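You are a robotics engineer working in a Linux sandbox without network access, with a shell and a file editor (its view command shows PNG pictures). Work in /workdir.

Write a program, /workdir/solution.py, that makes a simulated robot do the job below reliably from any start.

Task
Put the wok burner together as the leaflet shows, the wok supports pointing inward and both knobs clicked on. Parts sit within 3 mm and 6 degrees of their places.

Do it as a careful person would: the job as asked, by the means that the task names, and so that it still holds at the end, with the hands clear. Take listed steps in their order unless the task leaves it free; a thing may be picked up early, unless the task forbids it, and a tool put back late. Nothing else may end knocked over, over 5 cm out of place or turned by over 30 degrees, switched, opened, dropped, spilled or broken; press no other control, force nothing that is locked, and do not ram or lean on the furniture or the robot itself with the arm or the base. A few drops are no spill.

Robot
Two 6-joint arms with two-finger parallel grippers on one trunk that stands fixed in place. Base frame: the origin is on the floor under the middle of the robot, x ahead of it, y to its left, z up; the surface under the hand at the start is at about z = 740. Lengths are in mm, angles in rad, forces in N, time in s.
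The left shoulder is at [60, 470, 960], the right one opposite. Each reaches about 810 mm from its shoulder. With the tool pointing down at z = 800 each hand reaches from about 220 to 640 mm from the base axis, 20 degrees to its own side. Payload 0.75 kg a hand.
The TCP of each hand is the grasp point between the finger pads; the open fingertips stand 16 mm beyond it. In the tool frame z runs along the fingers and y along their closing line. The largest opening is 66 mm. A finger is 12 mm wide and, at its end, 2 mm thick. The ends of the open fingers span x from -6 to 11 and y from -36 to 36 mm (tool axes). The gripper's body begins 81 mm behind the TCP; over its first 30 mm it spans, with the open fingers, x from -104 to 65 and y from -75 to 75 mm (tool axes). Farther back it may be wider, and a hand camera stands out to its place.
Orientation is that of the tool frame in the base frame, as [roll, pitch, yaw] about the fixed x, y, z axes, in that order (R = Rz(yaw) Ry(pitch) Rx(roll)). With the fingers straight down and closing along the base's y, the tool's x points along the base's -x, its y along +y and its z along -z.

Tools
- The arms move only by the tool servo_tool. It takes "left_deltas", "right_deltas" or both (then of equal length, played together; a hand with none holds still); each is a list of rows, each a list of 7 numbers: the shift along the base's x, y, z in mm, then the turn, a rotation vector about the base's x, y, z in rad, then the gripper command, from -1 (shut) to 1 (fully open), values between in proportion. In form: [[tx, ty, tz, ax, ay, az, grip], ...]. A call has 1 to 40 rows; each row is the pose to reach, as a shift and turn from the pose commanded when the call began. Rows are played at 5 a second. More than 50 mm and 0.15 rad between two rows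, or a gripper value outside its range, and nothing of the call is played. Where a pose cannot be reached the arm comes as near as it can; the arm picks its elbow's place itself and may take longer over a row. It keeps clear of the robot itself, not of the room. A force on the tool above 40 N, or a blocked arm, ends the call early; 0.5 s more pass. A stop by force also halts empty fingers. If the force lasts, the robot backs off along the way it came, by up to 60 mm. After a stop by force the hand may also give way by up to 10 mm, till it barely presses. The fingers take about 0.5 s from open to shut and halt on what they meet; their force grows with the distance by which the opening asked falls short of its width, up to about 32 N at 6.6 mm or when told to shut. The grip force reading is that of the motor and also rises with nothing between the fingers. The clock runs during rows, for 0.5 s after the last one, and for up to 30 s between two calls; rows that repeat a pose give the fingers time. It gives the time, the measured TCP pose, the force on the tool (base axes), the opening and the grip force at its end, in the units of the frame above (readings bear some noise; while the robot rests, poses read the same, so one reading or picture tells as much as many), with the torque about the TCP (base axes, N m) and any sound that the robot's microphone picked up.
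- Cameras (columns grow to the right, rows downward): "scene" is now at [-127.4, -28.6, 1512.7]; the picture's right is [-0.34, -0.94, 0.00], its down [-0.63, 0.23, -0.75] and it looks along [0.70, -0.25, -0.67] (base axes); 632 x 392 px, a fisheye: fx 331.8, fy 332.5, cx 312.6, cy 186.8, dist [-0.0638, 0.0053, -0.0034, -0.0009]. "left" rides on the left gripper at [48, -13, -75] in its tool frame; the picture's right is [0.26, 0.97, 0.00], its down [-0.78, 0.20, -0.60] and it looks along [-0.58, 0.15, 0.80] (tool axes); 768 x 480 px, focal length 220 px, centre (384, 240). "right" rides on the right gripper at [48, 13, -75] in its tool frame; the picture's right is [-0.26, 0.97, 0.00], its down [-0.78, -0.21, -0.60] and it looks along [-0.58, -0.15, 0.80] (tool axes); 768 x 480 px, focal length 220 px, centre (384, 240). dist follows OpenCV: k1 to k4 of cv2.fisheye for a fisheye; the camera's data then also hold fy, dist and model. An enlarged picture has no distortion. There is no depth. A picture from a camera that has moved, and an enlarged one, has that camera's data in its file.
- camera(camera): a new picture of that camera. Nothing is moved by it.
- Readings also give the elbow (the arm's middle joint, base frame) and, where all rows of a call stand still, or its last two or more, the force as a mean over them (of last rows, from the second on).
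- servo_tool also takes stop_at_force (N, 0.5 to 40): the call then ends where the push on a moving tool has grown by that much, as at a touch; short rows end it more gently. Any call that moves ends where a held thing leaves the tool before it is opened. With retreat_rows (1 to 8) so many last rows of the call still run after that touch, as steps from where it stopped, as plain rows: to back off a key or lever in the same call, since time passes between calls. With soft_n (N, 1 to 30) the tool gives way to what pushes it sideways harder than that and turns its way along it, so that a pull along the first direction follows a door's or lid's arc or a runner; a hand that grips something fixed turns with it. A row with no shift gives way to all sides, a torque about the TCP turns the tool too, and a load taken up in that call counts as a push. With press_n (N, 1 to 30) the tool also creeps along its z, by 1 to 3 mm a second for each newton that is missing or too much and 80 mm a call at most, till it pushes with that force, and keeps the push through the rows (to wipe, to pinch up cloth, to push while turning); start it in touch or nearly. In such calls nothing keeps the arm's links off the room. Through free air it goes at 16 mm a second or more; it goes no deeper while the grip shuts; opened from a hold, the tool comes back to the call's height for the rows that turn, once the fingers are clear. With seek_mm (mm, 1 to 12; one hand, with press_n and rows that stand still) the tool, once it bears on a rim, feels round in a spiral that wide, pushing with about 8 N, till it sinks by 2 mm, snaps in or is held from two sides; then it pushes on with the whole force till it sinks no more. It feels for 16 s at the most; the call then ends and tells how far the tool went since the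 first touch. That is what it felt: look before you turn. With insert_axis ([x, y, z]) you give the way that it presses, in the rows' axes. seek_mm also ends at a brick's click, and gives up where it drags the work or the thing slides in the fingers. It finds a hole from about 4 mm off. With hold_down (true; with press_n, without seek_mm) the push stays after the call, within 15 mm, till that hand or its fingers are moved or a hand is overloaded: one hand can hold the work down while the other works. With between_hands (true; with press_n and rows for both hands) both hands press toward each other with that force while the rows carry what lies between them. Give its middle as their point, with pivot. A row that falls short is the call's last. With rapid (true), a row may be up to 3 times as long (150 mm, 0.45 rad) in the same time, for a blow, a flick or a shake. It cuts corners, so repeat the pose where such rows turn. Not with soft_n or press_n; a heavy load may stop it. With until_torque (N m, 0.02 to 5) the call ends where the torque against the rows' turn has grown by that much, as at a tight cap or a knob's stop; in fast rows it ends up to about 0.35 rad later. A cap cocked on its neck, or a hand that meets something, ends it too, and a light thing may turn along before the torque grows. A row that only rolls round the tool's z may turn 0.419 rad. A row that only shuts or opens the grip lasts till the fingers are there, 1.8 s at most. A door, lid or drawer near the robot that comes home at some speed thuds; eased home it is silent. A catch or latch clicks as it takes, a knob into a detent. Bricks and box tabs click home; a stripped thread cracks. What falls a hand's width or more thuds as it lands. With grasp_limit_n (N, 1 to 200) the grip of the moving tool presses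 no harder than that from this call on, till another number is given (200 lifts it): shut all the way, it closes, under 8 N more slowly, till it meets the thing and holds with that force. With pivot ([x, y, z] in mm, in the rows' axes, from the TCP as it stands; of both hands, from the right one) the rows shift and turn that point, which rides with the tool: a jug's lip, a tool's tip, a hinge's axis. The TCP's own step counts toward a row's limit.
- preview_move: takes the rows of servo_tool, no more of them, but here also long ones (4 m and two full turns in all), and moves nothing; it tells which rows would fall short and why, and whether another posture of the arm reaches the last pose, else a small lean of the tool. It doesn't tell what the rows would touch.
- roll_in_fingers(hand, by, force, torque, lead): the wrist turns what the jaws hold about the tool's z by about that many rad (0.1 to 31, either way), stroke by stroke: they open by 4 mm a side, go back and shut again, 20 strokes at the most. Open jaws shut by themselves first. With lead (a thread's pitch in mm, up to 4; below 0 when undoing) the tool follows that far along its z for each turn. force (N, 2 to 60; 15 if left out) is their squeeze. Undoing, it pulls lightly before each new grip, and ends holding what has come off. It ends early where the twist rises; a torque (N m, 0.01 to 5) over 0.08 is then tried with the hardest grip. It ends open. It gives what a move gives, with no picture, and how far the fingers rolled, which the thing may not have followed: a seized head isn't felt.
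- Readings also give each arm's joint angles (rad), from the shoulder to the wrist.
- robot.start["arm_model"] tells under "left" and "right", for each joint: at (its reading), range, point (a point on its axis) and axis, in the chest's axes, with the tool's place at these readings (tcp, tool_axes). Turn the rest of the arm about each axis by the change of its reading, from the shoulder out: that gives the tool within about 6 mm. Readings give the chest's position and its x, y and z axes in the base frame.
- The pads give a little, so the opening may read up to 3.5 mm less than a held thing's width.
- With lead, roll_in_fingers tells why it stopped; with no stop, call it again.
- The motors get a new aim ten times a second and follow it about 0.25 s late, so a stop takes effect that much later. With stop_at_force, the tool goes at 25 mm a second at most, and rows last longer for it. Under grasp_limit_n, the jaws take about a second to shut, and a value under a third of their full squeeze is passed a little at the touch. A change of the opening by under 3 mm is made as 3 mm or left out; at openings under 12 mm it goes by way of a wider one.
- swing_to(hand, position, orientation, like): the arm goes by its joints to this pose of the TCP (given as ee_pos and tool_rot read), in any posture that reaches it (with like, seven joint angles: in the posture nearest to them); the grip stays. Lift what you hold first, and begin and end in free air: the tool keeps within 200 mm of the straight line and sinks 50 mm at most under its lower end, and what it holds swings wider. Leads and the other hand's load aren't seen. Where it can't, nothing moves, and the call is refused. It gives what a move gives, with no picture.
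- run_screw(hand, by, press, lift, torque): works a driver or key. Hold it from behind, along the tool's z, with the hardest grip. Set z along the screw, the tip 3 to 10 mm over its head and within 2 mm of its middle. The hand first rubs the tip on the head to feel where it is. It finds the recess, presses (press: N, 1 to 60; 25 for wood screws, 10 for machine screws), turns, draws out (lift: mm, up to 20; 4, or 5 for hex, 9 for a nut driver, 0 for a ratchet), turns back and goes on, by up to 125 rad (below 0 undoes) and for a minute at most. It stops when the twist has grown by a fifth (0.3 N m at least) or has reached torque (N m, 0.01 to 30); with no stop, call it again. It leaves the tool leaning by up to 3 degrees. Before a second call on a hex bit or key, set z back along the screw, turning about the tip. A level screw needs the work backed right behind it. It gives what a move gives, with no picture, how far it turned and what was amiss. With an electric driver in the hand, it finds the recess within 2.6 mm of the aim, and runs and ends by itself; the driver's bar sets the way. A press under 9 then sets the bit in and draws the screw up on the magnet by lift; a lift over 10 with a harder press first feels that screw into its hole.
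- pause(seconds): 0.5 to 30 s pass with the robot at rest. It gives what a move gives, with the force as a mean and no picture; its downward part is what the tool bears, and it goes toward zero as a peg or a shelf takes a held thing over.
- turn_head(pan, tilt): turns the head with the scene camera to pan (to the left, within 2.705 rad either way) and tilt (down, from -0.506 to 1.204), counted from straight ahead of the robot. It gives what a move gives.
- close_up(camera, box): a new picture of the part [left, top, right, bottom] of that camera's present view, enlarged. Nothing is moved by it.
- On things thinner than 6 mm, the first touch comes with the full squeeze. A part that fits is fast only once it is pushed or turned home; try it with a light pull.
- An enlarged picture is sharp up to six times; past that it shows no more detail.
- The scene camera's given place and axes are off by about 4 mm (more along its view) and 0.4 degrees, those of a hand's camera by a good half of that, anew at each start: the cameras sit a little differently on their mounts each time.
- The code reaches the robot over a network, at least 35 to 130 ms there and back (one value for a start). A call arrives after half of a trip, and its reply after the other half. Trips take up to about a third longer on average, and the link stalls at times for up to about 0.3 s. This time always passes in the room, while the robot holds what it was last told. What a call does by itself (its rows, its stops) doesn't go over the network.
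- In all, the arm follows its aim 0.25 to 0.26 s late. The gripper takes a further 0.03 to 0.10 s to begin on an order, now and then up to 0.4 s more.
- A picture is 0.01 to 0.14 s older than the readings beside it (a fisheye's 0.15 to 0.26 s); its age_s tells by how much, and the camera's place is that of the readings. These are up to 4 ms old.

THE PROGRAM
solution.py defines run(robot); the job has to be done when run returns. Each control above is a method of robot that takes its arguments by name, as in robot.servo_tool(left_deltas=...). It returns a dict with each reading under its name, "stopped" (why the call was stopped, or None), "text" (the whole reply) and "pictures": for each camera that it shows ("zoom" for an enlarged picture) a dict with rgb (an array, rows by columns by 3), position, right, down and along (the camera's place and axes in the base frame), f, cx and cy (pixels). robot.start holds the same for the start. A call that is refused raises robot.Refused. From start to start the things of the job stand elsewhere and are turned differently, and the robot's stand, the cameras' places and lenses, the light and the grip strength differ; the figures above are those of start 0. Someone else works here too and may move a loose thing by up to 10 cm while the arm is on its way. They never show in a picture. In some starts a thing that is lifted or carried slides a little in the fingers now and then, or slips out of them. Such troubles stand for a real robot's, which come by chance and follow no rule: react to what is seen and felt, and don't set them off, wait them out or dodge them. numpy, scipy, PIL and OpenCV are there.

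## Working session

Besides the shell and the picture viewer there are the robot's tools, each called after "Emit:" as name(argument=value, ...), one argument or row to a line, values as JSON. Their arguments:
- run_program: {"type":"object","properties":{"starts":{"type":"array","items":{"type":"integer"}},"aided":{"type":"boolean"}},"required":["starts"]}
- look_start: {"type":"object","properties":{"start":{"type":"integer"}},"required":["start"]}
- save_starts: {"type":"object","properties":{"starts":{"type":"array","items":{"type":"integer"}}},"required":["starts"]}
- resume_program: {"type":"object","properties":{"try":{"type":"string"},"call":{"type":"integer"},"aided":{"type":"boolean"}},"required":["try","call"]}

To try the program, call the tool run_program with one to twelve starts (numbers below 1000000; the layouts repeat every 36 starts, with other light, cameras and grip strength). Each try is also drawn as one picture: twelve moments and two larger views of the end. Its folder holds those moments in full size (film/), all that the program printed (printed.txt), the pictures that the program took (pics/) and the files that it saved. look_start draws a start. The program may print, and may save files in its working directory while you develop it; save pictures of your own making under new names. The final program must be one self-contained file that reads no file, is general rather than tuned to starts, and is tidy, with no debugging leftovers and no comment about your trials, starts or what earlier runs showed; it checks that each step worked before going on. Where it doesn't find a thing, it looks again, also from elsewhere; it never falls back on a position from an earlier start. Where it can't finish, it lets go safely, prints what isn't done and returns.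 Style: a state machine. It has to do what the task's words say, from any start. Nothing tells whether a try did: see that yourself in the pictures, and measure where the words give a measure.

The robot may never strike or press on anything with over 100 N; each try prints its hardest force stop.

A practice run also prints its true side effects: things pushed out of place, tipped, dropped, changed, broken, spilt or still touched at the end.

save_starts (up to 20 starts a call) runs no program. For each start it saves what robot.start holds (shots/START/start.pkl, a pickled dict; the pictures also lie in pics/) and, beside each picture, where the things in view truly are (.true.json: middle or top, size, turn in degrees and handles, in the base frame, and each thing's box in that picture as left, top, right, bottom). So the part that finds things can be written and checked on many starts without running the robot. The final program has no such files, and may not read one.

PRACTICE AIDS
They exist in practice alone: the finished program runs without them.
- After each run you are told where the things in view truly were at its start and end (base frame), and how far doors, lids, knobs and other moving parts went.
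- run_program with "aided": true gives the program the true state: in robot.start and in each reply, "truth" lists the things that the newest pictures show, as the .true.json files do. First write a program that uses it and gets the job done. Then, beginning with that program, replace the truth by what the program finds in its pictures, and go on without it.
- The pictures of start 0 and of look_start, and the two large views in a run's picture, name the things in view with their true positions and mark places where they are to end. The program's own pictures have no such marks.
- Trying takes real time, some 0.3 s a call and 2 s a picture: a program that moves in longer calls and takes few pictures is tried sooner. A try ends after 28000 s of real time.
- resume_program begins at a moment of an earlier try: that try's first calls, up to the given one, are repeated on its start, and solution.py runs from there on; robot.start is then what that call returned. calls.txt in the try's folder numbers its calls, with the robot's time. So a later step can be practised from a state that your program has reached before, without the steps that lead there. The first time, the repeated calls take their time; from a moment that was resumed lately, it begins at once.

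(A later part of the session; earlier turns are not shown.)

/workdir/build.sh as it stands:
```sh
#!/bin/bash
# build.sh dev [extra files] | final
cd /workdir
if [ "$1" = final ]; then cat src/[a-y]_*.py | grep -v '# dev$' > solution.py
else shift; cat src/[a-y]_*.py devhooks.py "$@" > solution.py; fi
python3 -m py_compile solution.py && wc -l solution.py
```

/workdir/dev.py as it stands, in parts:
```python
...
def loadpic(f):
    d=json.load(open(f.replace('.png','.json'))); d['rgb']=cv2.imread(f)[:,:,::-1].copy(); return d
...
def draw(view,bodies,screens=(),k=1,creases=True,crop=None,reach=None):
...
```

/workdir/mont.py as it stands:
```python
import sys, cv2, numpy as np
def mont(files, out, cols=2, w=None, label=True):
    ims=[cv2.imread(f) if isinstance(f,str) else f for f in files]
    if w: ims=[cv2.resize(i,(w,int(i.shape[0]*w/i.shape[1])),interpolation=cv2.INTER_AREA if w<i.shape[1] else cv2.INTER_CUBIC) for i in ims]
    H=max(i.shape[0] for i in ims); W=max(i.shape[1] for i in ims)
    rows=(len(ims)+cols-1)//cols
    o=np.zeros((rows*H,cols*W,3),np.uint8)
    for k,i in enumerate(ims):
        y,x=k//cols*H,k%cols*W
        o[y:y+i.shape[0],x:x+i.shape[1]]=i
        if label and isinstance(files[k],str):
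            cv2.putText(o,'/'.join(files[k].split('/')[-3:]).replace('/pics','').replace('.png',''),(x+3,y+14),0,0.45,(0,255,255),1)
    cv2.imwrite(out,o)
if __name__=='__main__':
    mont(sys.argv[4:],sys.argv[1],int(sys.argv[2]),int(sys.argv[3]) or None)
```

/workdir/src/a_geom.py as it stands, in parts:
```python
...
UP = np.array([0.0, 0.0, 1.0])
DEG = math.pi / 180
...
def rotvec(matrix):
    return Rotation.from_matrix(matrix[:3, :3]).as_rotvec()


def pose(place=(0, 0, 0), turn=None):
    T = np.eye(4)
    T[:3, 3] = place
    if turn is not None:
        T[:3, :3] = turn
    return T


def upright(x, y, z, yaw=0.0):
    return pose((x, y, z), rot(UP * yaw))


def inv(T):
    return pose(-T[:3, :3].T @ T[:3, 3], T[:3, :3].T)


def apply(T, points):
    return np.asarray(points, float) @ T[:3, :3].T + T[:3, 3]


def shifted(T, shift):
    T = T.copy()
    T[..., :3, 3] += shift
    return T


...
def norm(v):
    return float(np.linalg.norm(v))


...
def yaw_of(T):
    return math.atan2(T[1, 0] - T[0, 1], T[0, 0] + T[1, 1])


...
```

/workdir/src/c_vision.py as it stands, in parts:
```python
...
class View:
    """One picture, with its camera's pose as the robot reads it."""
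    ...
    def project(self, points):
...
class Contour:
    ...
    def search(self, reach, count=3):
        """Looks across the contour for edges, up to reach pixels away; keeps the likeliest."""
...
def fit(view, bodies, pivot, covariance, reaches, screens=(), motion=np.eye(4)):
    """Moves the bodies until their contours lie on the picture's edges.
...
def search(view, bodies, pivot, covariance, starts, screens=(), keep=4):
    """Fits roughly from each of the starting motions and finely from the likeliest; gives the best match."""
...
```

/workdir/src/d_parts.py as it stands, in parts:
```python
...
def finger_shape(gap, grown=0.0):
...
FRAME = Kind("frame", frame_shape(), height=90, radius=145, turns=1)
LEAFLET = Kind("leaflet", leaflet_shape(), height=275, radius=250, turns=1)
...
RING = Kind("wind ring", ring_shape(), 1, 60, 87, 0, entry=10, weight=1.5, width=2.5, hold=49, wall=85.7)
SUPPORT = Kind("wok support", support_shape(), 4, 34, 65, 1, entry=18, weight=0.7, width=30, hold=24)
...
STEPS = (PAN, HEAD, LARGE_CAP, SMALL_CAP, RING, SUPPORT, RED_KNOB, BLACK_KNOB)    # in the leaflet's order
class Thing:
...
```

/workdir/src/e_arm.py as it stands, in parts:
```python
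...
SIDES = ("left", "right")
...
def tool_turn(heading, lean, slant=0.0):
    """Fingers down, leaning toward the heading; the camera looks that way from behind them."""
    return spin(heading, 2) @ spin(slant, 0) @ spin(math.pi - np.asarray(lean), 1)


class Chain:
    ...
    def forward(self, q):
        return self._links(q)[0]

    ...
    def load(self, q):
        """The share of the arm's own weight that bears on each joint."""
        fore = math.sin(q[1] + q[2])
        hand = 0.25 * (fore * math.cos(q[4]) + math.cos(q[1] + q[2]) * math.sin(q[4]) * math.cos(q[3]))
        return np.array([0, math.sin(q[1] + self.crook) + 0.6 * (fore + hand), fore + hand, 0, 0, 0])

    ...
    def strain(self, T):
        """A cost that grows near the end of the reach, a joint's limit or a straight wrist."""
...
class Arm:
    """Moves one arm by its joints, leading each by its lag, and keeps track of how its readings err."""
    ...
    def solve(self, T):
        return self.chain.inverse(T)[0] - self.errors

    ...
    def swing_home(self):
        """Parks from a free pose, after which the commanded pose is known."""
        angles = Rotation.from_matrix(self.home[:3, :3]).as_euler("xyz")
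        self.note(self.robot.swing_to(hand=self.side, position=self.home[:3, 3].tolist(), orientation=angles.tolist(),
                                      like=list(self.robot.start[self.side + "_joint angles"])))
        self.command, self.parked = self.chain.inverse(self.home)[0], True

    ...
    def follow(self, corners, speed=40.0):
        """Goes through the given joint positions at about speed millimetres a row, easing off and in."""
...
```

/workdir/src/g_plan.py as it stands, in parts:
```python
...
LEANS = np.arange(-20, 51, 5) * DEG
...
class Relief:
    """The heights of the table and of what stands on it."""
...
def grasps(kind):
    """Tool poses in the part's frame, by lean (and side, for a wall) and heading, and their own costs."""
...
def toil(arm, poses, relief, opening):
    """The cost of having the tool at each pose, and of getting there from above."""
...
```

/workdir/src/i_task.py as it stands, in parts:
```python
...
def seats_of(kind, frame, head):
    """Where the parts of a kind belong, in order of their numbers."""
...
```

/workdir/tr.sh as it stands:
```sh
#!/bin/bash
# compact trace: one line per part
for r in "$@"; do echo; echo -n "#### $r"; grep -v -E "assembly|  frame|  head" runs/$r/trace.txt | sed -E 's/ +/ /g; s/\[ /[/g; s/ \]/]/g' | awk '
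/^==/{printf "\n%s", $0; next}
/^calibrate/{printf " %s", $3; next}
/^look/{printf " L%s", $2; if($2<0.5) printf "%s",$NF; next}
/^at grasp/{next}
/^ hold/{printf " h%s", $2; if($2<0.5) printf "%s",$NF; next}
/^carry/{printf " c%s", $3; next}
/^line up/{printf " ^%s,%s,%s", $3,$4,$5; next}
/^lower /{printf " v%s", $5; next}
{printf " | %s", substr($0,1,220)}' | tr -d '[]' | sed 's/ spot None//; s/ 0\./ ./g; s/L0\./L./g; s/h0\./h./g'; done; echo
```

```bash
cd /workdir; ./tr.sh 012_start4 012_start8 012_start9
```

```text
#### 012_start4 .74 .82 .77 .72
== drip pan right 576. -464. seat 0 lean 23.16 cost .16 L.79 L.80 h.83 c0.08 h.82 ^0.7,-1.9,52.8 h.83 ^0.2,-0.7,38.2 v26.9 v21.4 v11.4 v1.8 v1.4 h.86 | lowered .9 -0.3 .6 tilt .39 | placed .89 .9 -0.2 .3 . . . #12
== burner head left 264. 171. seat 0 lean 25.00 cost 1.11 L.73 L.74 h.77 c0.20 h.83 ^-2.4,-0.1,51.4 h.83 ^-0.2,0.8,35. v26.7 v20.8 v14.2 v2.8 v1. h.81 | lowered -0.6 .1 .5 tilt .33 | placed .81 -0.7 .1 .4 .1 . -0.4 #20
== large cap right 268. -366. seat 0 lean 15.00 cost .88 L.74 L.71 h.69 c0.00 h.64 ^1.7,0.4,34.5 h.68 ^-0.3,0.4,20.2 v9.5 v3. v-0.3 h.69 | lowered -0.3 -0.4 .1 tilt .16 | placed .75 -0.2 -0.4 .1 . . . #28
== small cap right 229. 29. seat 2 lean 15.00 cost .39 L.78 | !! right hand out of reach, approached as far as the arm can: row 4 (row 4: the arm would meet the robot's body; short by 4.0 mm and .0 rad) | BLOCKED approach out of reach
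== small cap right 229.3 30.3 seat 2 lean 15.00 cost .38 L.77 | !! right hand out of reach, approached as far as the arm can: row 4 (row 4: the arm would meet the robot's body; short by 8.0 mm and .0 rad) | BLOCKED approach out of reach | BLOCKED back_off fell short
#### 012_start8 .75 .73 .70 .68
== drip pan right 529. -209. seat 0 lean 21.56 cost .20 L.80 L.81 h.85 c0.07 h.82 ^2.3,1.1,52.8 h.84 ^1.1,4.7,42.2 h.82 ^1.6,0.4,36.6 v26.7 v22.1 v13.4 v2.2 v0.5 h.85 | lowered .5 .8 .7 tilt .34 | placed .85 .6 .7 .4 -0. . -0. #13
== burner head left 379. 257. seat 0 lean 20.00 cost .86 L.69 L.71 h.79 c0.30 h.81 ^-0.3,-2.9,49.9 h.82 ^-0.3,-0.3,35.5 v23.7 v18.9 v7.7 v0.6 h.76 | lowered -0.3 .8 .6 tilt .22 | placed .78 -0. -0.2 .4 .1 -0. . #21
== large cap right 482. -389. seat 0 lean 25.00 cost .98 L.76 L.71 h.65 c0.16 h.68 ^-0.7,2.4,33.8 h.67 ^0.1,-0.3,18.9 v9.8 v2.2 v0.5 h.65 | lowered .1 .6 -0. tilt .16 | placed .72 .1 .5 . .1 -0.1 -0. #29
== small cap right 280. -1. seat 2 lean 25.00 cost 2.05 L.80 L.65 h.45#32 c1.76 h.71 ^2.8,1.,33.3 h.74 ^1.9,-0.2,17.3 h.74 ^0.7,0.3,20.2 v9.8 v2.9 v-0.2 h.75 | lowered .4 -0.1 .2 tilt .81 | placed .69 .3 -0.3 .2 . -0.1 -0. #38
== small cap right 339. -146. seat 3 lean 35.00 cost 2.77 L.82 L.74 h.73 c1.15 h.80 ^2.1,-0.1,32.8 h.75 ^-0.8,0.,20.1 v9.3 v2.8 v0.3 h.72 | lowered -0.4 -0.4 .1 tilt .57 | placed .70 -0.2 -0.3 . -0.1 -0.1 . #46
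== small cap right 401. -245. seat 4 lean 30.00 cost 2.46 L.82 L.77 h.72 c1.32 h.80 ^-1.5,0.2,34.1 h.76 ^-0.2,0.1,21.2 v8.7 v2.5 v0.3 h.75 | lowered -0.4 .1 -0.1 tilt .28 | placed .69 -0.3 .3 -0.1 -0.4 -0.2 . #54
== small cap right 352. -216. seat 5 lean 20.00 cost 1.47 L.78 L.71 h.70 c0.77 h.70 ^0.1,-0.8,33.8 h.63 ^0.1,0.2,20.1 v9.3 v2.8 v0.1 h.62 | lowered -0.4 -0.3 -0.1 tilt .12 | placed .68 -0.3 -0.1 .2 .1 -0.1 . #62
== small cap right 377. -446. seat 1 lean 15.00 cost .71 L.73 L.71 h.63 c0.10 h.50 ^0.6,0.6,32.6 h.48#68 ^1.1,0.5,19.6 v7.1 v0.5 h.51 | lowered -0.1 .4 .3 tilt .25 | placed .61 -0. .4 .3 . -0.1 . #70
== small cap right 659. -472. seat 0 lean 30.00 cost 3.15 L.77 L.75 h.74 c0.65 h.50 ^-1.2,-1.1,33.8 h.50 ^0.5,0.1,20.7 v14.5 v8.1 v0.8 h.56 | lowered -0.4 -0.3 .8 tilt .28 | placed .60 -0.5 -0.3 .5 .1 -0.1 . #78
== wind ring left 574. 335. seat 0 lean 15.00 cost .12 L.80 L.80 h.62 c0.07 h.78 ^-3.6,2.2,30.5 h.81 ^-0.2,0.3,14.1 v4.2 v0. h.65 | lowered .2 -0.8 1. tilt .48 | placed .79 .5 -0.6 .2 .1 .3 -0. #86
== wok support right 625.6 -349.6 seat 3 lean 25.00 cost 3.93 L.82 L.87 h.75 c3.92 h.77 ^-1.,0.4,35.8 h.72 ^-1.8,-3.4,14.2 h.75 ^0.5,-0.2,24.9 v16. v15.9 h.76 | lowered 1.4 2.2 15.5 tilt .38 h.74 ^-0.3,1.2,21.9 v16.2 v16. h.76 | lowered -0.6 2.7 15.7 tilt .45 h.76 ^0.6,1.7,23. h.77 ^-0.8,-0.5,20.7 v16.2 v15.9 h.77 | lowered -0.3 2.3 15.6 tilt .67 h.77 ^1.3,1.2,22.7 h.76 ^-1.2,-0.7,21. v15.2 v16.2 v16.2 h.76 | lowered 1.7 3.9 15.6 tilt .52 h.77 ^1.2,4.5,24.6 h.78 ^0.,0.4,20.7 v16.5 v16.1 h.76 | lowered -0.6 2.4 15.6 tilt .43 h.76 ^-0.5,3.1,24.6 h.76 ^-0.2,1.3,21.1 v16.7 v16.3 h.76 | lowered 1.3 1.7 15.5 tilt .38 h.74 ^2.2,1.9,23.7 h.77 ^-0.7,0.2,21.5 v16.5 v16.5 h.76 | lowered .5 2.9 15.8 tilt .74 h.74 ^1.4,2.2,23.2 h.76 ^-0.3,-0.3,22.2 v16. v16. h.76 | lowered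 -0.7 .7 15.4 tilt .23 | !! heard: thud | placed .03 -0.2 .1 -0.3 -0.1 .1 -1.3 #115
== wok support left 379. 436.6 seat 0 lean 35.00 cost 3.03 L.88 L.87 h.90 c1.84 h.57 ^-0.8,1.7,38.1 h.59 ^0.7,2.,20.8 h.51 ^-1.5,2.,20.3 h.54 ^0.1,1.7,21.5 h.55 ^-0.,1.2,22.6 v12.7 v6.8 v-1. h.48#125 | lowered .1 -0.9 -1.1 tilt .65 | placed .54 .3 -0.5 -0.8 .4 .1 .3 #126
== wok support left 674. 479.3 seat 1 lean 20.00 cost 2.29 L.92 L.93 h.87 c1.50 h.72 ^2.3,2.1,37.3 h.73 ^1.5,-0.9,21.2 h.75 ^1.6,-1.9,22. h.75 ^1.1,-1.9,21.7 h.75 ^1.1,0.2,21.8 v11.9 v5.5 v0.6 h.70 | lowered .2 -0.3 .2 tilt .42 | placed .80 .5 -0.1 -0.3 -0.2 . .5 #137 | !! left hand out of reach, approached as far as the arm can: row 6 (row 6: joint 5 at its end (1 is at the shoulder); short by 11.0 mm and .035 rad) | BLOCKED choose out of reach | !! left hand out of reach, approached as far as the arm can: row 1 (row 1: joint 5 at its end (1 is at the shoulder); short by 15.0 mm and .122 rad) | BLOCKED back_off out of reach
#### 012_start9 .74 .74 .81 .77
== drip pan right 632. -242. seat 0 lean 21.56 cost .45 L.70 L.68 h.69 c0.23 h.63 ^-0.8,-0.1,53.4 h.65 ^-1.5,0.2,40.1 h.64 ^-1.1,-0.2,38.1 v27.8 v23.2 v17.6 v8.1 v1.1 h.92 | lowered -0.7 1.1 1.8 tilt 1.24 | placed .93 -0.3 .9 .2 . .1 . #13
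== burner head left 391. 204. seat 0 lean 30.00 cost 1.54 L.78 L.79 h.81 c0.42 h.80 ^-3.4,1.8,52. h.81 ^-1.6,1.6,35. h.79 ^1.,1.7,35. h.80 ^0.6,0.8,34.1 v23. v16. v4.7 v0.6 h.76 | lowered -1. .3 .5 tilt .11 | placed .77 -0.7 .2 .4 .1 -0. .2 #23
== large cap right 390. -322. seat 0 lean 30.00 cost 1.95 L.77 L.71 h.71 c0.66 h.73 ^0.3,-1.1,38.1 h.71 ^-0.7,-0.2,20.4 v9.5 v3.1 v-0.3 h.74 | lowered .6 .3 -0. tilt .22 | placed .73 .5 .3 -0. -0.1 -0.1 . #31
== small cap left 322. 86. seat 3 lean 35.00 cost 4.08 L.82 L.73 h.73 c2.71 h.74 ^-0.7,-1.7,36.3 h.76 ^-0.8,-0.5,19.6 v7.3 v1.6 v0.4 h.76 | lowered -0.4 -0.7 . tilt .44 | placed .72 -0.2 -0.5 .2 -0.2 -0.1 . #39
== small cap right 507. -362. seat 2 lean 35.00 cost 3.38 L.83 L.78 h.80 c1.96 h.65 ^-0.6,-0.4,36.6 h.69 ^0.4,0.1,21.1 v9.8 v3.2 v-0.5 h.74 | lowered .5 -0.5 -0.1 tilt .03 | placed .73 .4 -0.3 -0. -0.3 -0.1 -0. #47
== small cap left 317. -88. seat 4 lean 25.00 cost 1.27 L.77 L.72 h.61 c0.14 h.58 ^-0.3,-2.1,35. h.46#53 ^-0.5,0.1,19.5 v8.7 v1.3 h.53 | lowered .1 -0.5 1.1 tilt .15 | placed .65 .3 -0.4 .3 . -0.1 . #55
== small cap right 447. -231. seat 5 lean 30.00 cost 2.05 L.84 L.76 h.72 c0.94 h.71 ^-0.1,-0.9,37.4 h.75 ^0.5,1.,22.1 v8.5 v2.1 v-0.5 h.67 | lowered .3 -0.6 -0. tilt .46 | placed .65 .3 -0.4 .1 -0.1 -0.2 -0. #63
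== small cap right 394. -234. seat 1 lean 25.00 cost 1.02 L.79 L.72 h.72 c0.17 h.61 ^0.9,0.1,35.8 h.54 ^1.3,-0.9,20.4 v9.8 v4. v-0.4 h.64 | lowered -0.4 -0.4 .1 tilt .28 | placed .66 -0.3 -0.3 .2 -0. . -0. #71
== small cap right 331. -212. seat 0 lean 20.00 cost 1.39 L.77 L.70 h.69 c0.28 h.65 ^0.1,1.5,37. h.53 ^0.7,-0.1,21.4 v13. v7.7 v2.2 v1.4 h.55 | lowered -0. -0.4 1.5 tilt .58 | placed .61 .3 .5 .1 -0.1 .1 . #79
== wind ring left 586. 263. seat 0 lean 20.00 cost .48 L.77 L.77 h.53 c0.25 h.66 ^1.4,3.,29.9 h.81 ^-1.,2.1,15.8 h.81 ^-0.7,0.4,11.8 v4.2 v1.1 h.71 | lowered -1. 1.5 1. tilt .34 | placed .62 -1.1 -0.1 .1 .7 .2 -0. #88
== wok support right 496.7 -411.7 seat 2 lean 5.00 cost .78 L.82 L.74 h.72 c0.06 h.75 ^-0.6,-0.9,37.6 h.78 ^0.9,-0.4,22.3 v12. v5.7 v0.2 h.69 | lowered .2 -0.4 .3 tilt .23 | placed .72 .4 -0.4 .3 -0.1 -0.2 .1 #96
== wok support left 575.3 510.4 seat 1 lean 10.00 cost .27 L.78 L.82 h.80 c0.10 h.77 ^0.3,3.3,35.1 h.78 ^0.2,-1.,21.6 v11.1 v3.6 v0. h.81 | lowered -0.6 -0.7 -0.6 tilt .24 | placed .92 -0.5 -0.6 -0.7 -0. -0. .5 #104
```

```bash
cd /workdir; cat >> dev.py <<'E'
KINDS={k.name:k for k in (FRAME,LEAFLET,*STEPS)}
def shp(n): return KINDS[n].shape if isinstance(n,str) else finger_shape(n,1.0)
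def loadfits(run):
    L=pickle.load(open(f'/workdir/runs/{run}/log.pkl','rb')); idx={}
    for f in glob.glob(f'/workdir/runs/{run}/pics/*.json'):
        d=json.load(open(f)); idx[tuple(d['position']),d['f'],d['cx'],d['cy']]=f[:-4]+'png'
    for l in L['fits']:
        m=l['meta'][0]; l['file']=idx.get((tuple(m['position']),m['f'],m['cx'],m['cy'])); l['run']=run
    return L
def fitview(l):
    v=View(loadpic(l['file']),l['meta'][1]); v.image/=np.clip(np.percentile(v.image[::6,::6].mean(2),85),0.45,1.1); v.pose=l['pose']
    return v,[(shp(n),T) for n,T in l['bodies']],[(shp(n),T) for n,T in l['screens']]
E
cat > an9.py <<'E'
from dev import *
L=loadfits('012_start8')
for m in L['moves'][-4:]: print(m['by'],m['start'],m['aim'],m['end'])
ims=[]
for l in L['fits']:
    if l['tag']=='locate' and l['n'] in (90,91,119,120):
        v,b,s=fitview(l); m=fit(v,b,l['pivot'],l['covariance'],(2*l['step'],l['step'],1.2,0.8),s,l['motion']); print(l['n'],m.quality,m.count,apply(m.motion,l['pivot'])-l['pivot'],np.sqrt(np.diag(l['covariance'])))
        ims.append(draw(v,[(x,m.motion@T) for x,T in b],s,reach=4))
cv2.imwrite('v/m.png',np.vstack([np.hstack(ims[:2]),np.hstack(ims[2:4])]))
E
python3 an9.py
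```

```text
['nudge', 'lower', 'run'] [-0.81  0.78  1.07 -0.17  1.62  2.63] [-0.81  0.8   1.08 -0.17  1.6   2.63] [-0.8   0.79  1.08 -0.17  1.6   2.64]
['nudge', 'lower', 'run'] [-0.8   0.79  1.08 -0.17  1.6   2.64] [-0.81  0.8   1.09 -0.17  1.59  2.63] [-0.81  0.8   1.09 -0.17  1.58  2.64]
['nudge', 'lower', 'run'] [-0.81  0.8   1.09 -0.17  1.58  2.64] [-0.81  0.81  1.09 -0.17  1.57  2.64] [-0.81  0.81  1.09 -0.17  1.57  2.63]
['follow', 'glide', 'let_go'] [-0.81  0.81  1.09 -0.17  1.57  2.63] [-0.81  0.76  1.03 -0.17  1.68  2.61] [-0.81  0.75  1.04 -0.17  1.68  2.62]
90 0.28572438112391224 89 [-1.74 -0.78 -2.6 ] [3.12 2.86 3.63 0.01 0.01 0.01]
91 0.21632438333109327 92 [ 0.31 -0.7  -1.2 ] [3.17 2.91 3.7  0.01 0.01 0.01]
119 0.3953912416021032 157 [ 0.38 -0.91 -1.26] [3.59 2.73 3.67 0.01 0.01 0.01]
120 0.4177096321604567 145 [-0.08  0.07 -0.02] [0.67 0.54 0.72 0.   0.   0.  ]
```

View /workdir/v/m.png

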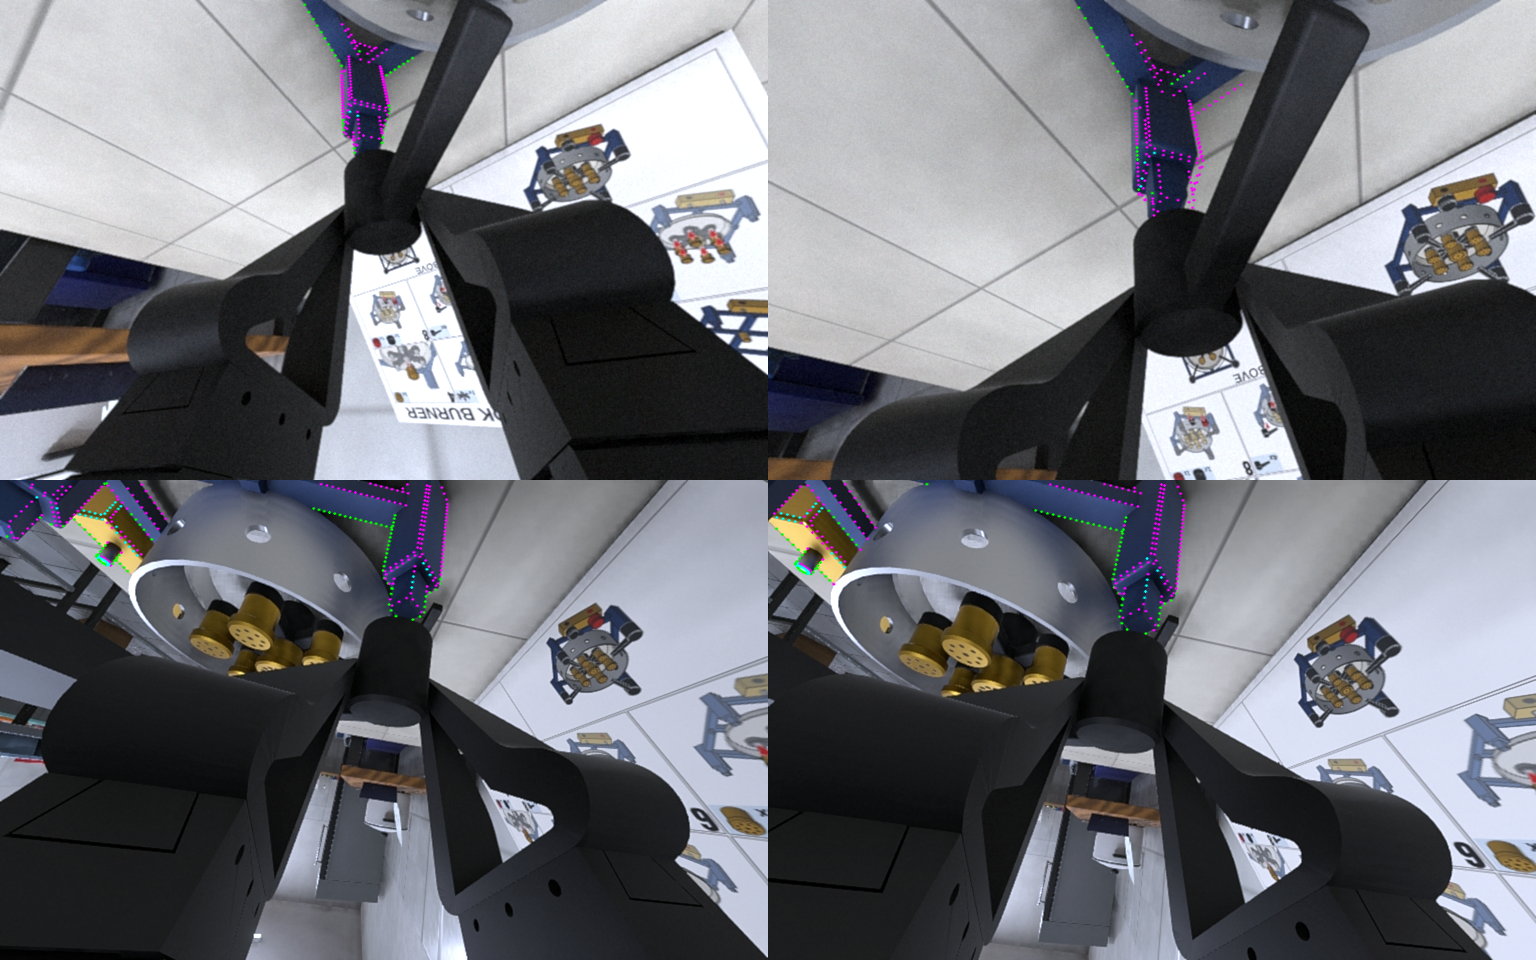

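```bash
cd /workdir; cat > an9.py <<'E'
from dev import *
ims=[]
for run,ns in (('012_start8',(91,97,120,131)),('012_start9',(92,93,100,101))):
  L=loadfits(run)
  for l in L['fits']:
    if l['tag']=='locate' and l['n'] in ns:
        v,b,s=fitview(l); m=fit(v,b,l['pivot'],l['covariance'],(2*l['step'],l['step'],1.2,0.8),s,l['motion'])
        held=s[-1][1][:3,3]; T=m.motion@b[0][1]; P=min((apply(T,(x,y,55)) for x in (-90,90) for y in (-90,90)),key=lambda p:norm(p-held)); c=np.clip(v.project(P).astype(int),[60,80],[707,399])
        v.image=np.sqrt(v.image)*1.2
        crop=(c[0]-60,c[1]-80,c[0]+60,c[1]+80)
        ims.append(draw(v,[(x,m.motion@T) for x,T in b],s,k=3.5,crop=crop))
cv2.imwrite('v/m.png',np.vstack([np.hstack(ims[:4]),np.hstack(ims[4:8])]))
E
python3 an9.py
```

```text
(no output)
```

View /workdir/v/m.png

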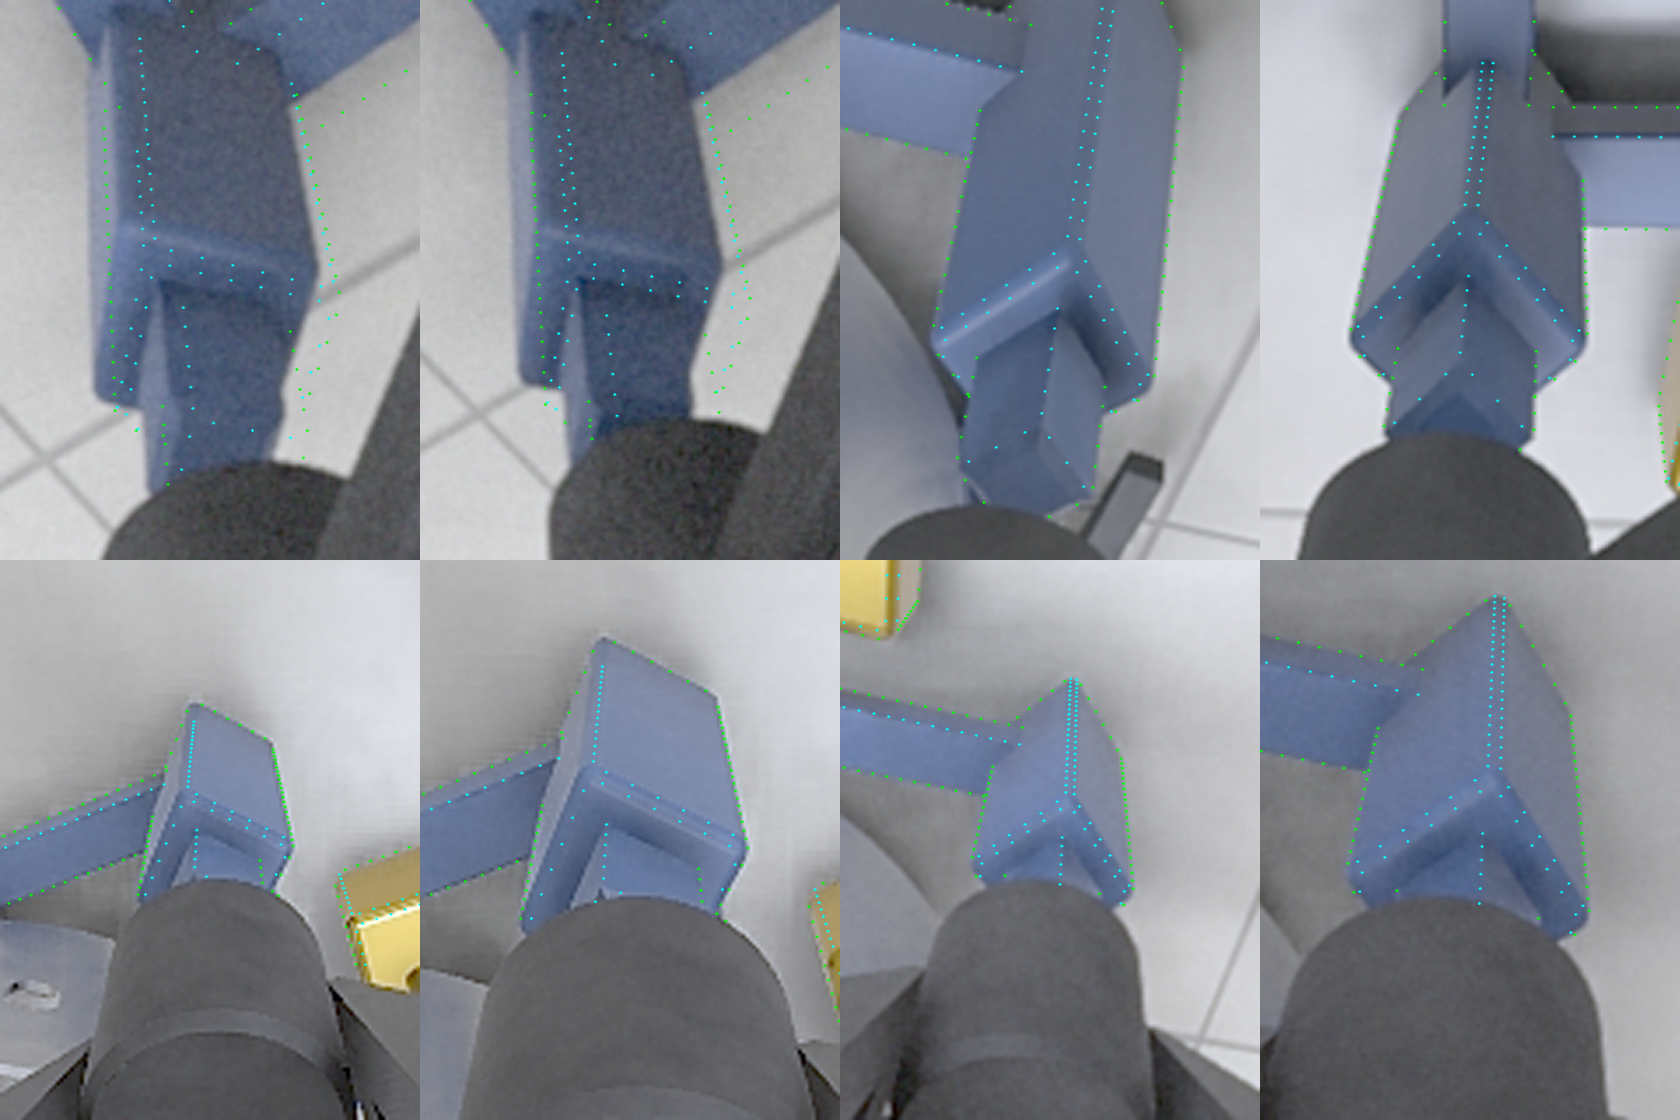

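```bash
cd /workdir; cat > t7.py <<'E'
from dev import *
class R: pass
r=R(); r.start=pickle.load(open('shots/9/start.pkl','rb')); arms=[Arm(r,s) for s in SIDES]
G,own=grasps(SUPPORT)
for Fy,arm,k in ((5,arms[1],3),(-95,arms[0],0),(-145,arms[0],0)):
    F=upright(506.5,Fy,740); S=seats_of(SUPPORT,F,None)[k]
    rel=Relief([Thing(FRAME,F),Thing(LEAFLET,F@upright(260,0,0)),Thing(RING,F@upright(0,0,25))])
    P=S@G; st=np.maximum(arm.chain.strain(P),arm.chain.strain(shifted(P,UP*70))); t=toil(arm,P,rel,37)
    print(Fy,arm.side,'world heading = col*10 +',round(math.degrees(yaw_of(S))))
    for i in range(7,len(LEANS)):
        print('%3.0f '%math.degrees(LEANS[i])+''.join(('.' if not np.isfinite(st[i,j]) else 'x' if not np.isfinite(t[i,j]) else 'o' if not np.isfinite(own[i,j]) else str(min(9,int(t[i,j]+own[i,j])))) for j in range(36)),'  own ',''.join('o' if not np.isfinite(own[i,j]) else '-' for j in range(36)))
E
python3 t7.py
```

```text
5 right world heading = col*10 + -45
 15 ....................................   own  ----ooooooooo-----------ooooooooo---
 20 ....................................   own  ----ooooooooo-----------ooooooooo---
 25 .......ooo..........................   own  ----oooooooooo---------oooooooooo---
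 30 .....ooooooo........................   own  ----oooooooooo---------oooooooooo---
 35 ....ooooooooo.......................   own  ---ooooooooooo---------ooooooooooo--
 40 ....oooooooooo......................   own  ---ooooooooooo---------ooooooooooo--
 45 ...ooooooooooo......................   own  ---ooooooooooo---------ooooooooooo--
 50 ...oooo...oooo......................   own  ---ooooooooooo---------ooooooooooo--
-95 left world heading = col*10 + 45
 15 ....................................   own  ----ooooooooo-----------ooooooooo---
 20 ....................................   own  ----ooooooooo-----------ooooooooo---
 25 ....................................   own  ----oooooooooo---------oooooooooo---
 30 ....................................   own  ----oooooooooo---------oooooooooo---
 35 ....................................   own  ---ooooooooooo---------ooooooooooo--
 40 ....................................   own  ---ooooooooooo---------ooooooooooo--
 45 ..........................oooo......   own  ---ooooooooooo---------ooooooooooo--
 50 .........................ooooo......   own  ---ooooooooooo---------ooooooooooo--
-145 left world heading = col*10 + 45
 15 ....................................   own  ----ooooooooo-----------ooooooooo---
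 20 ....................................   own  ----ooooooooo-----------ooooooooo---
 25 ....................................   own  ----oooooooooo---------oooooooooo---
 30 ....................................   own  ----oooooooooo---------oooooooooo---
 35 ....................................   own  ---ooooooooooo---------ooooooooooo--
 40 ....................................   own  ---ooooooooooo---------ooooooooooo--
 45 ....................................   own  ---ooooooooooo---------ooooooooooo--
 50 ....................................   own  ---ooooooooooo---------ooooooooooo--
```

```bash
cd /workdir; cat > exp2.py <<'E'

def run(robot):
    import re
    arms = [Arm(robot, s) for s in SIDES]; log = []
    for a in arms: a.swing_home()
    arm = arms[1]
    arm.follow([arm.solve(pose((350, -150, 950), tool_turn(0.5, 0)))])
    O = arm.chain.forward(arm.command)
    def row(T): return [*(T[:3, 3] - O[:3, 3]).tolist(), *rotvec(T @ inv(O)).tolist(), 0.4]
    for y in (0, -200, -470):
        for heading, lean in ((0, 0), (0, 20), (90, 0), (90, 20), (45, 15), (140, 20), (-60, 10)):
            for z in (760, 790, 830):
                R = tool_turn(heading * DEG, lean * DEG)
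                xs = list(range(330, 150, -10))
                r = robot.preview_move(right_deltas=[row(pose((330, y, 950), R))] + [row(pose((x, y, z), R)) for x in xs])
                log.append((y, heading, lean, z, xs, r['text']))
    pickle.dump(log, open('log.pkl', 'wb'))
E
./build.sh dev exp2.py
```

```text
1562 solution.py
```

Emit:
run_program(
  starts=[4],
  aided=true,
)

```text
start 4: the program ran to its end; ended at 10 s after 66 calls; force stops 0; side effects: none; picture: runs/013_start4/film.png
truly, at the start (base frame, mm): enamel drip pan middle [576.0, -464.0, 749.0], turned 2.0 degrees; burner head middle [264.0, 171.0, 767.0], turned 126.0 degrees; small flame cap middle [384.0, -299.0, 752.0], turned 114.0 degrees; small flame cap middle [293.0, -449.0, 752.0], turned -141.0 degrees; small flame cap middle [304.0, -217.0, 752.0], turned 56.0 degrees; small flame cap middle [229.0, 29.0, 752.0], turned 155.0 degrees; small flame cap middle [392.0, -218.0, 752.0], turned -38.0 degrees; small flame cap middle [495.0, -259.0, 752.0], turned 5.0 degrees; large flame cap middle [268.0, -366.0, 752.0], turned -13.0 degrees; wind ring middle [449.0, 198.0, 770.0], turned -92.0 degrees; wok support middle [412.0, -515.0, 757.0], turned 7.0 degrees; wok support middle [388.0, -421.0, 757.0], turned -59.0 degrees; wok support middle [589.0, 354.0, 757.0], turned -72.0 degrees; wok support middle [392.0, 413.0, 757.0], turned -50.0 degrees; red valve knob middle [260.0, 318.0, 751.0], turned 30.0 degrees; black valve knob middle [624.0, 216.0, 751.0], turned -1.0 degrees
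truly, at the end (base frame, mm): enamel drip pan middle [576.0, -464.0, 749.0], turned 2.0 degrees; burner head middle [264.0, 171.0, 767.0], turned 126.0 degrees; small flame cap middle [384.0, -299.0, 752.0], turned 114.0 degrees; small flame cap middle [293.0, -449.0, 752.0], turned -141.0 degrees; small flame cap middle [304.0, -217.0, 752.0], turned 56.0 degrees; small flame cap middle [229.0, 29.0, 752.0], turned 155.0 degrees; small flame cap middle [392.0, -218.0, 752.0], turned -38.0 degrees; small flame cap middle [495.0, -259.0, 752.0], turned 5.0 degrees; large flame cap middle [268.0, -366.0, 752.0], turned -13.0 degrees; wind ring middle [449.0, 198.0, 770.0], turned -92.0 degrees; wok support middle [412.0, -515.0, 757.0], turned 7.0 degrees; wok support middle [388.0, -421.0, 757.0], turned -59.0 degrees; wok support middle [589.0, 354.0, 757.0], turned -72.0 degrees; wok support middle [392.0, 413.0, 757.0], turned -50.0 degrees; red valve knob middle [260.0, 318.0, 751.0], turned 30.0 degrees; black valve knob middle [624.0, 216.0, 751.0], turned -1.0 degrees
```

```bash
cd /workdir; python3 - <<'E'
import pickle,re
L=pickle.load(open('runs/013_start4/log.pkl','rb'))
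print(L[0][5][:900])
for y,h,l,z,xs,t in L:
    m=re.search(r"row (\d+)[^;]*?: ([^;]*);? ?(short by [\d.]+)?",t)
    print((y,h,l,z), (xs[int(m[1])-2],m[2][-22:],m[3]) if m else None, end='\n' if z==830 else ' ')
E
```

```text
right hand would fall short: row 12, 13, 14, 15, 16, 17, 18, 19 (row 12: the arm would meet the robot's body; short by 6.0 mm and 0.0 rad; no clear posture reaches the last pose from here)
(0, 0, 0, 760) (230, " meet the robot's body", 'short by 6.0') (0, 0, 0, 790) (200, " meet the robot's body", 'short by 5.0') (0, 0, 0, 830) (180, " meet the robot's body", 'short by 11.0')
(0, 0, 20, 760) (260, " meet the robot's body", 'short by 7.0') (0, 0, 20, 790) (210, " meet the robot's body", 'short by 12.0') (0, 0, 20, 830) (190, " meet the robot's body", 'short by 5.0')
(0, 90, 0, 760) (250, " meet the robot's body", 'short by 4.0') (0, 90, 0, 790) (230, " meet the robot's body", 'short by 7.0') (0, 90, 0, 830) (210, " meet the robot's body", 'short by 12.0')
(0, 90, 20, 760) (250, " meet the robot's body", 'short by 4.0') (0, 90, 20, 790) (230, " meet the robot's body", 'short by 9.0') (0, 90, 20, 830) (220, " meet the robot's body", 'short by 4.0')
(0, 45, 15, 760) (250, " meet the robot's body", 'short by 6.0') (0, 45, 15, 790) (240, " meet the robot's body", 'short by 9.0') (0, 45, 15, 830) (210, " meet the robot's body", 'short by 10.0')
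(0, 140, 20, 760) (210, " meet the robot's body", 'short by 13.0') (0, 140, 20, 790) (210, " meet the robot's body", 'short by 11.0') (0, 140, 20, 830) (200, " meet the robot's body", 'short by 11.0')
(0, -60, 10, 760) (250, " meet the robot's body", 'short by 7.0') (0, -60, 10, 790) (240, " meet the robot's body", 'short by 8.0') (0, -60, 10, 830) (220, " meet the robot's body", 'short by 4.0')
(-200, 0, 0, 760) (230, " meet the robot's body", 'short by 6.0') (-200, 0, 0, 790) (200, " meet the robot's body", 'short by 5.0') (-200, 0, 0, 830) (180, " meet the robot's body", 'short by 11.0')
(-200, 0, 20, 760) (260, " meet the robot's body", 'short by 7.0') (-200, 0, 20, 790) (210, " meet the robot's body", 'short by 12.0') (-200, 0, 20, 830) (190, " meet the robot's body", 'short by 5.0')
(-200, 90, 0, 760) (250, " meet the robot's body", 'short by 4.0') (-200, 90, 0, 790) (230, " meet the robot's body", 'short by 7.0') (-200, 90, 0, 830) (210, " meet the robot's body", 'short by 12.0')
(-200, 90, 20, 760) (250, " meet the robot's body", 'short by 4.0') (-200, 90, 20, 790) (230, " meet the robot's body", 'short by 9.0') (-200, 90, 20, 830) (220, " meet the robot's body", 'short by 4.0')
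(-200, 45, 15, 760) (250, " meet the robot's body", 'short by 6.0') (-200, 45, 15, 790) (240, " meet the robot's body", 'short by 9.0') (-200, 45, 15, 830) (210, " meet the robot's body", 'short by 10.0')
(-200, 140, 20, 760) (210, " meet the robot's body", 'short by 12.0') (-200, 140, 20, 790) (210, " meet the robot's body", 'short by 11.0') (-200, 140, 20, 830) (200, " meet the robot's body", 'short by 11.0')
(-200, -60, 10, 760) (250, " meet the robot's body", 'short by 7.0') (-200, -60, 10, 790) (240, " meet the robot's body", 'short by 8.0') (-200, -60, 10, 830) (220, " meet the robot's body", 'short by 4.0')
(-470, 0, 0, 760) (230, " meet the robot's body", 'short by 8.0') (-470, 0, 0, 790) (220, " meet the robot's body", 'short by 11.0') (-470, 0, 0, 830) (200, " meet the robot's body", 'short by 7.0')
(-470, 0, 20, 760) (260, " meet the robot's body", 'short by 8.0') (-470, 0, 20, 790) (250, " meet the robot's body", 'short by 6.0') (-470, 0, 20, 830) (240, " meet the robot's body", 'short by 11.0')
(-470, 90, 0, 760) (250, " meet the robot's body", 'short by 4.0') (-470, 90, 0, 790) (240, " meet the robot's body", 'short by 5.0') (-470, 90, 0, 830) (220, " meet the robot's body", 'short by 10.0')
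(-470, 90, 20, 760) (250, " meet the robot's body", 'short by 4.0') (-470, 90, 20, 790) (240, " meet the robot's body", 'short by 8.0') (-470, 90, 20, 830) (230, " meet the robot's body", 'short by 5.0')
(-470, 45, 15, 760) (250, " meet the robot's body", 'short by 6.0') (-470, 45, 15, 790) (240, " meet the robot's body", 'short by 9.0') (-470, 45, 15, 830) (230, " meet the robot's body", 'short by 8.0')
(-470, 140, 20, 760) (220, " meet the robot's body", 'short by 4.0') (-470, 140, 20, 790) (210, " meet the robot's body", 'short by 11.0') (-470, 140, 20, 830) (200, " meet the robot's body", 'short by 13.0')
(-470, -60, 10, 760) (250, " meet the robot's body", 'short by 7.0') (-470, -60, 10, 790) (240, " meet the robot's body", 'short by 10.0') (-470, -60, 10, 830) (230, " meet the robot's body", 'short by 6.0')
```

```bash
cd /workdir; ls; ls src runs; wc -l src/*.py; cat build.sh
```

```text
__pycache__
an1.py
an2.py
an3.py
an4.py
an5.py
an6.py
an7.py
an8.py
an9.py
armerr.pkl
build.sh
dev.py
devhooks.py
exp.py
exp2.py
exp_photo.py
fing.py
fing2.py
fitlib.py
frame0.py
frame1.py
frame2.py
head.txt
lib0.py
mont.py
obs6.pkl
parts1.py
pics
runs
shots
solution.py
src
start0
sub.py
t1.py
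t2.py
t2a.txt
t2b.txt
t3.txt
t4.py
t5.py
t6.py
t7.py
tr.sh
truthscene.py
v
runs:
002_start0
003_start0
004_start10
004_start2
004_start8
005_start0
006_start0
006_start16
006_start9
007_start0
007_start16
007_start9
008_start0
009_start4
009_start8
010_start4
010_start8
011_start4
011_start8
011_start9
012_start4
012_start8
012_start9
013_start4

src:
a_geom.py
b_shape.py
c_vision.py
d_parts.py
e_arm.py
f_eyes.py
g_plan.py
i_task.py
   84 src/a_geom.py
  119 src/b_shape.py
  240 src/c_vision.py
  151 src/d_parts.py
  239 src/e_arm.py
  110 src/f_eyes.py
  183 src/g_plan.py
  383 src/i_task.py
 1509 total
#!/bin/bash
# build.sh dev [extra files] | final
cd /workdir
if [ "$1" = final ]; then cat src/[a-y]_*.py | grep -v '# dev$' > solution.py
else shift; cat src/[a-y]_*.py devhooks.py "$@" > solution.py; fi
python3 -m py_compile solution.py && wc -l solution.py
```

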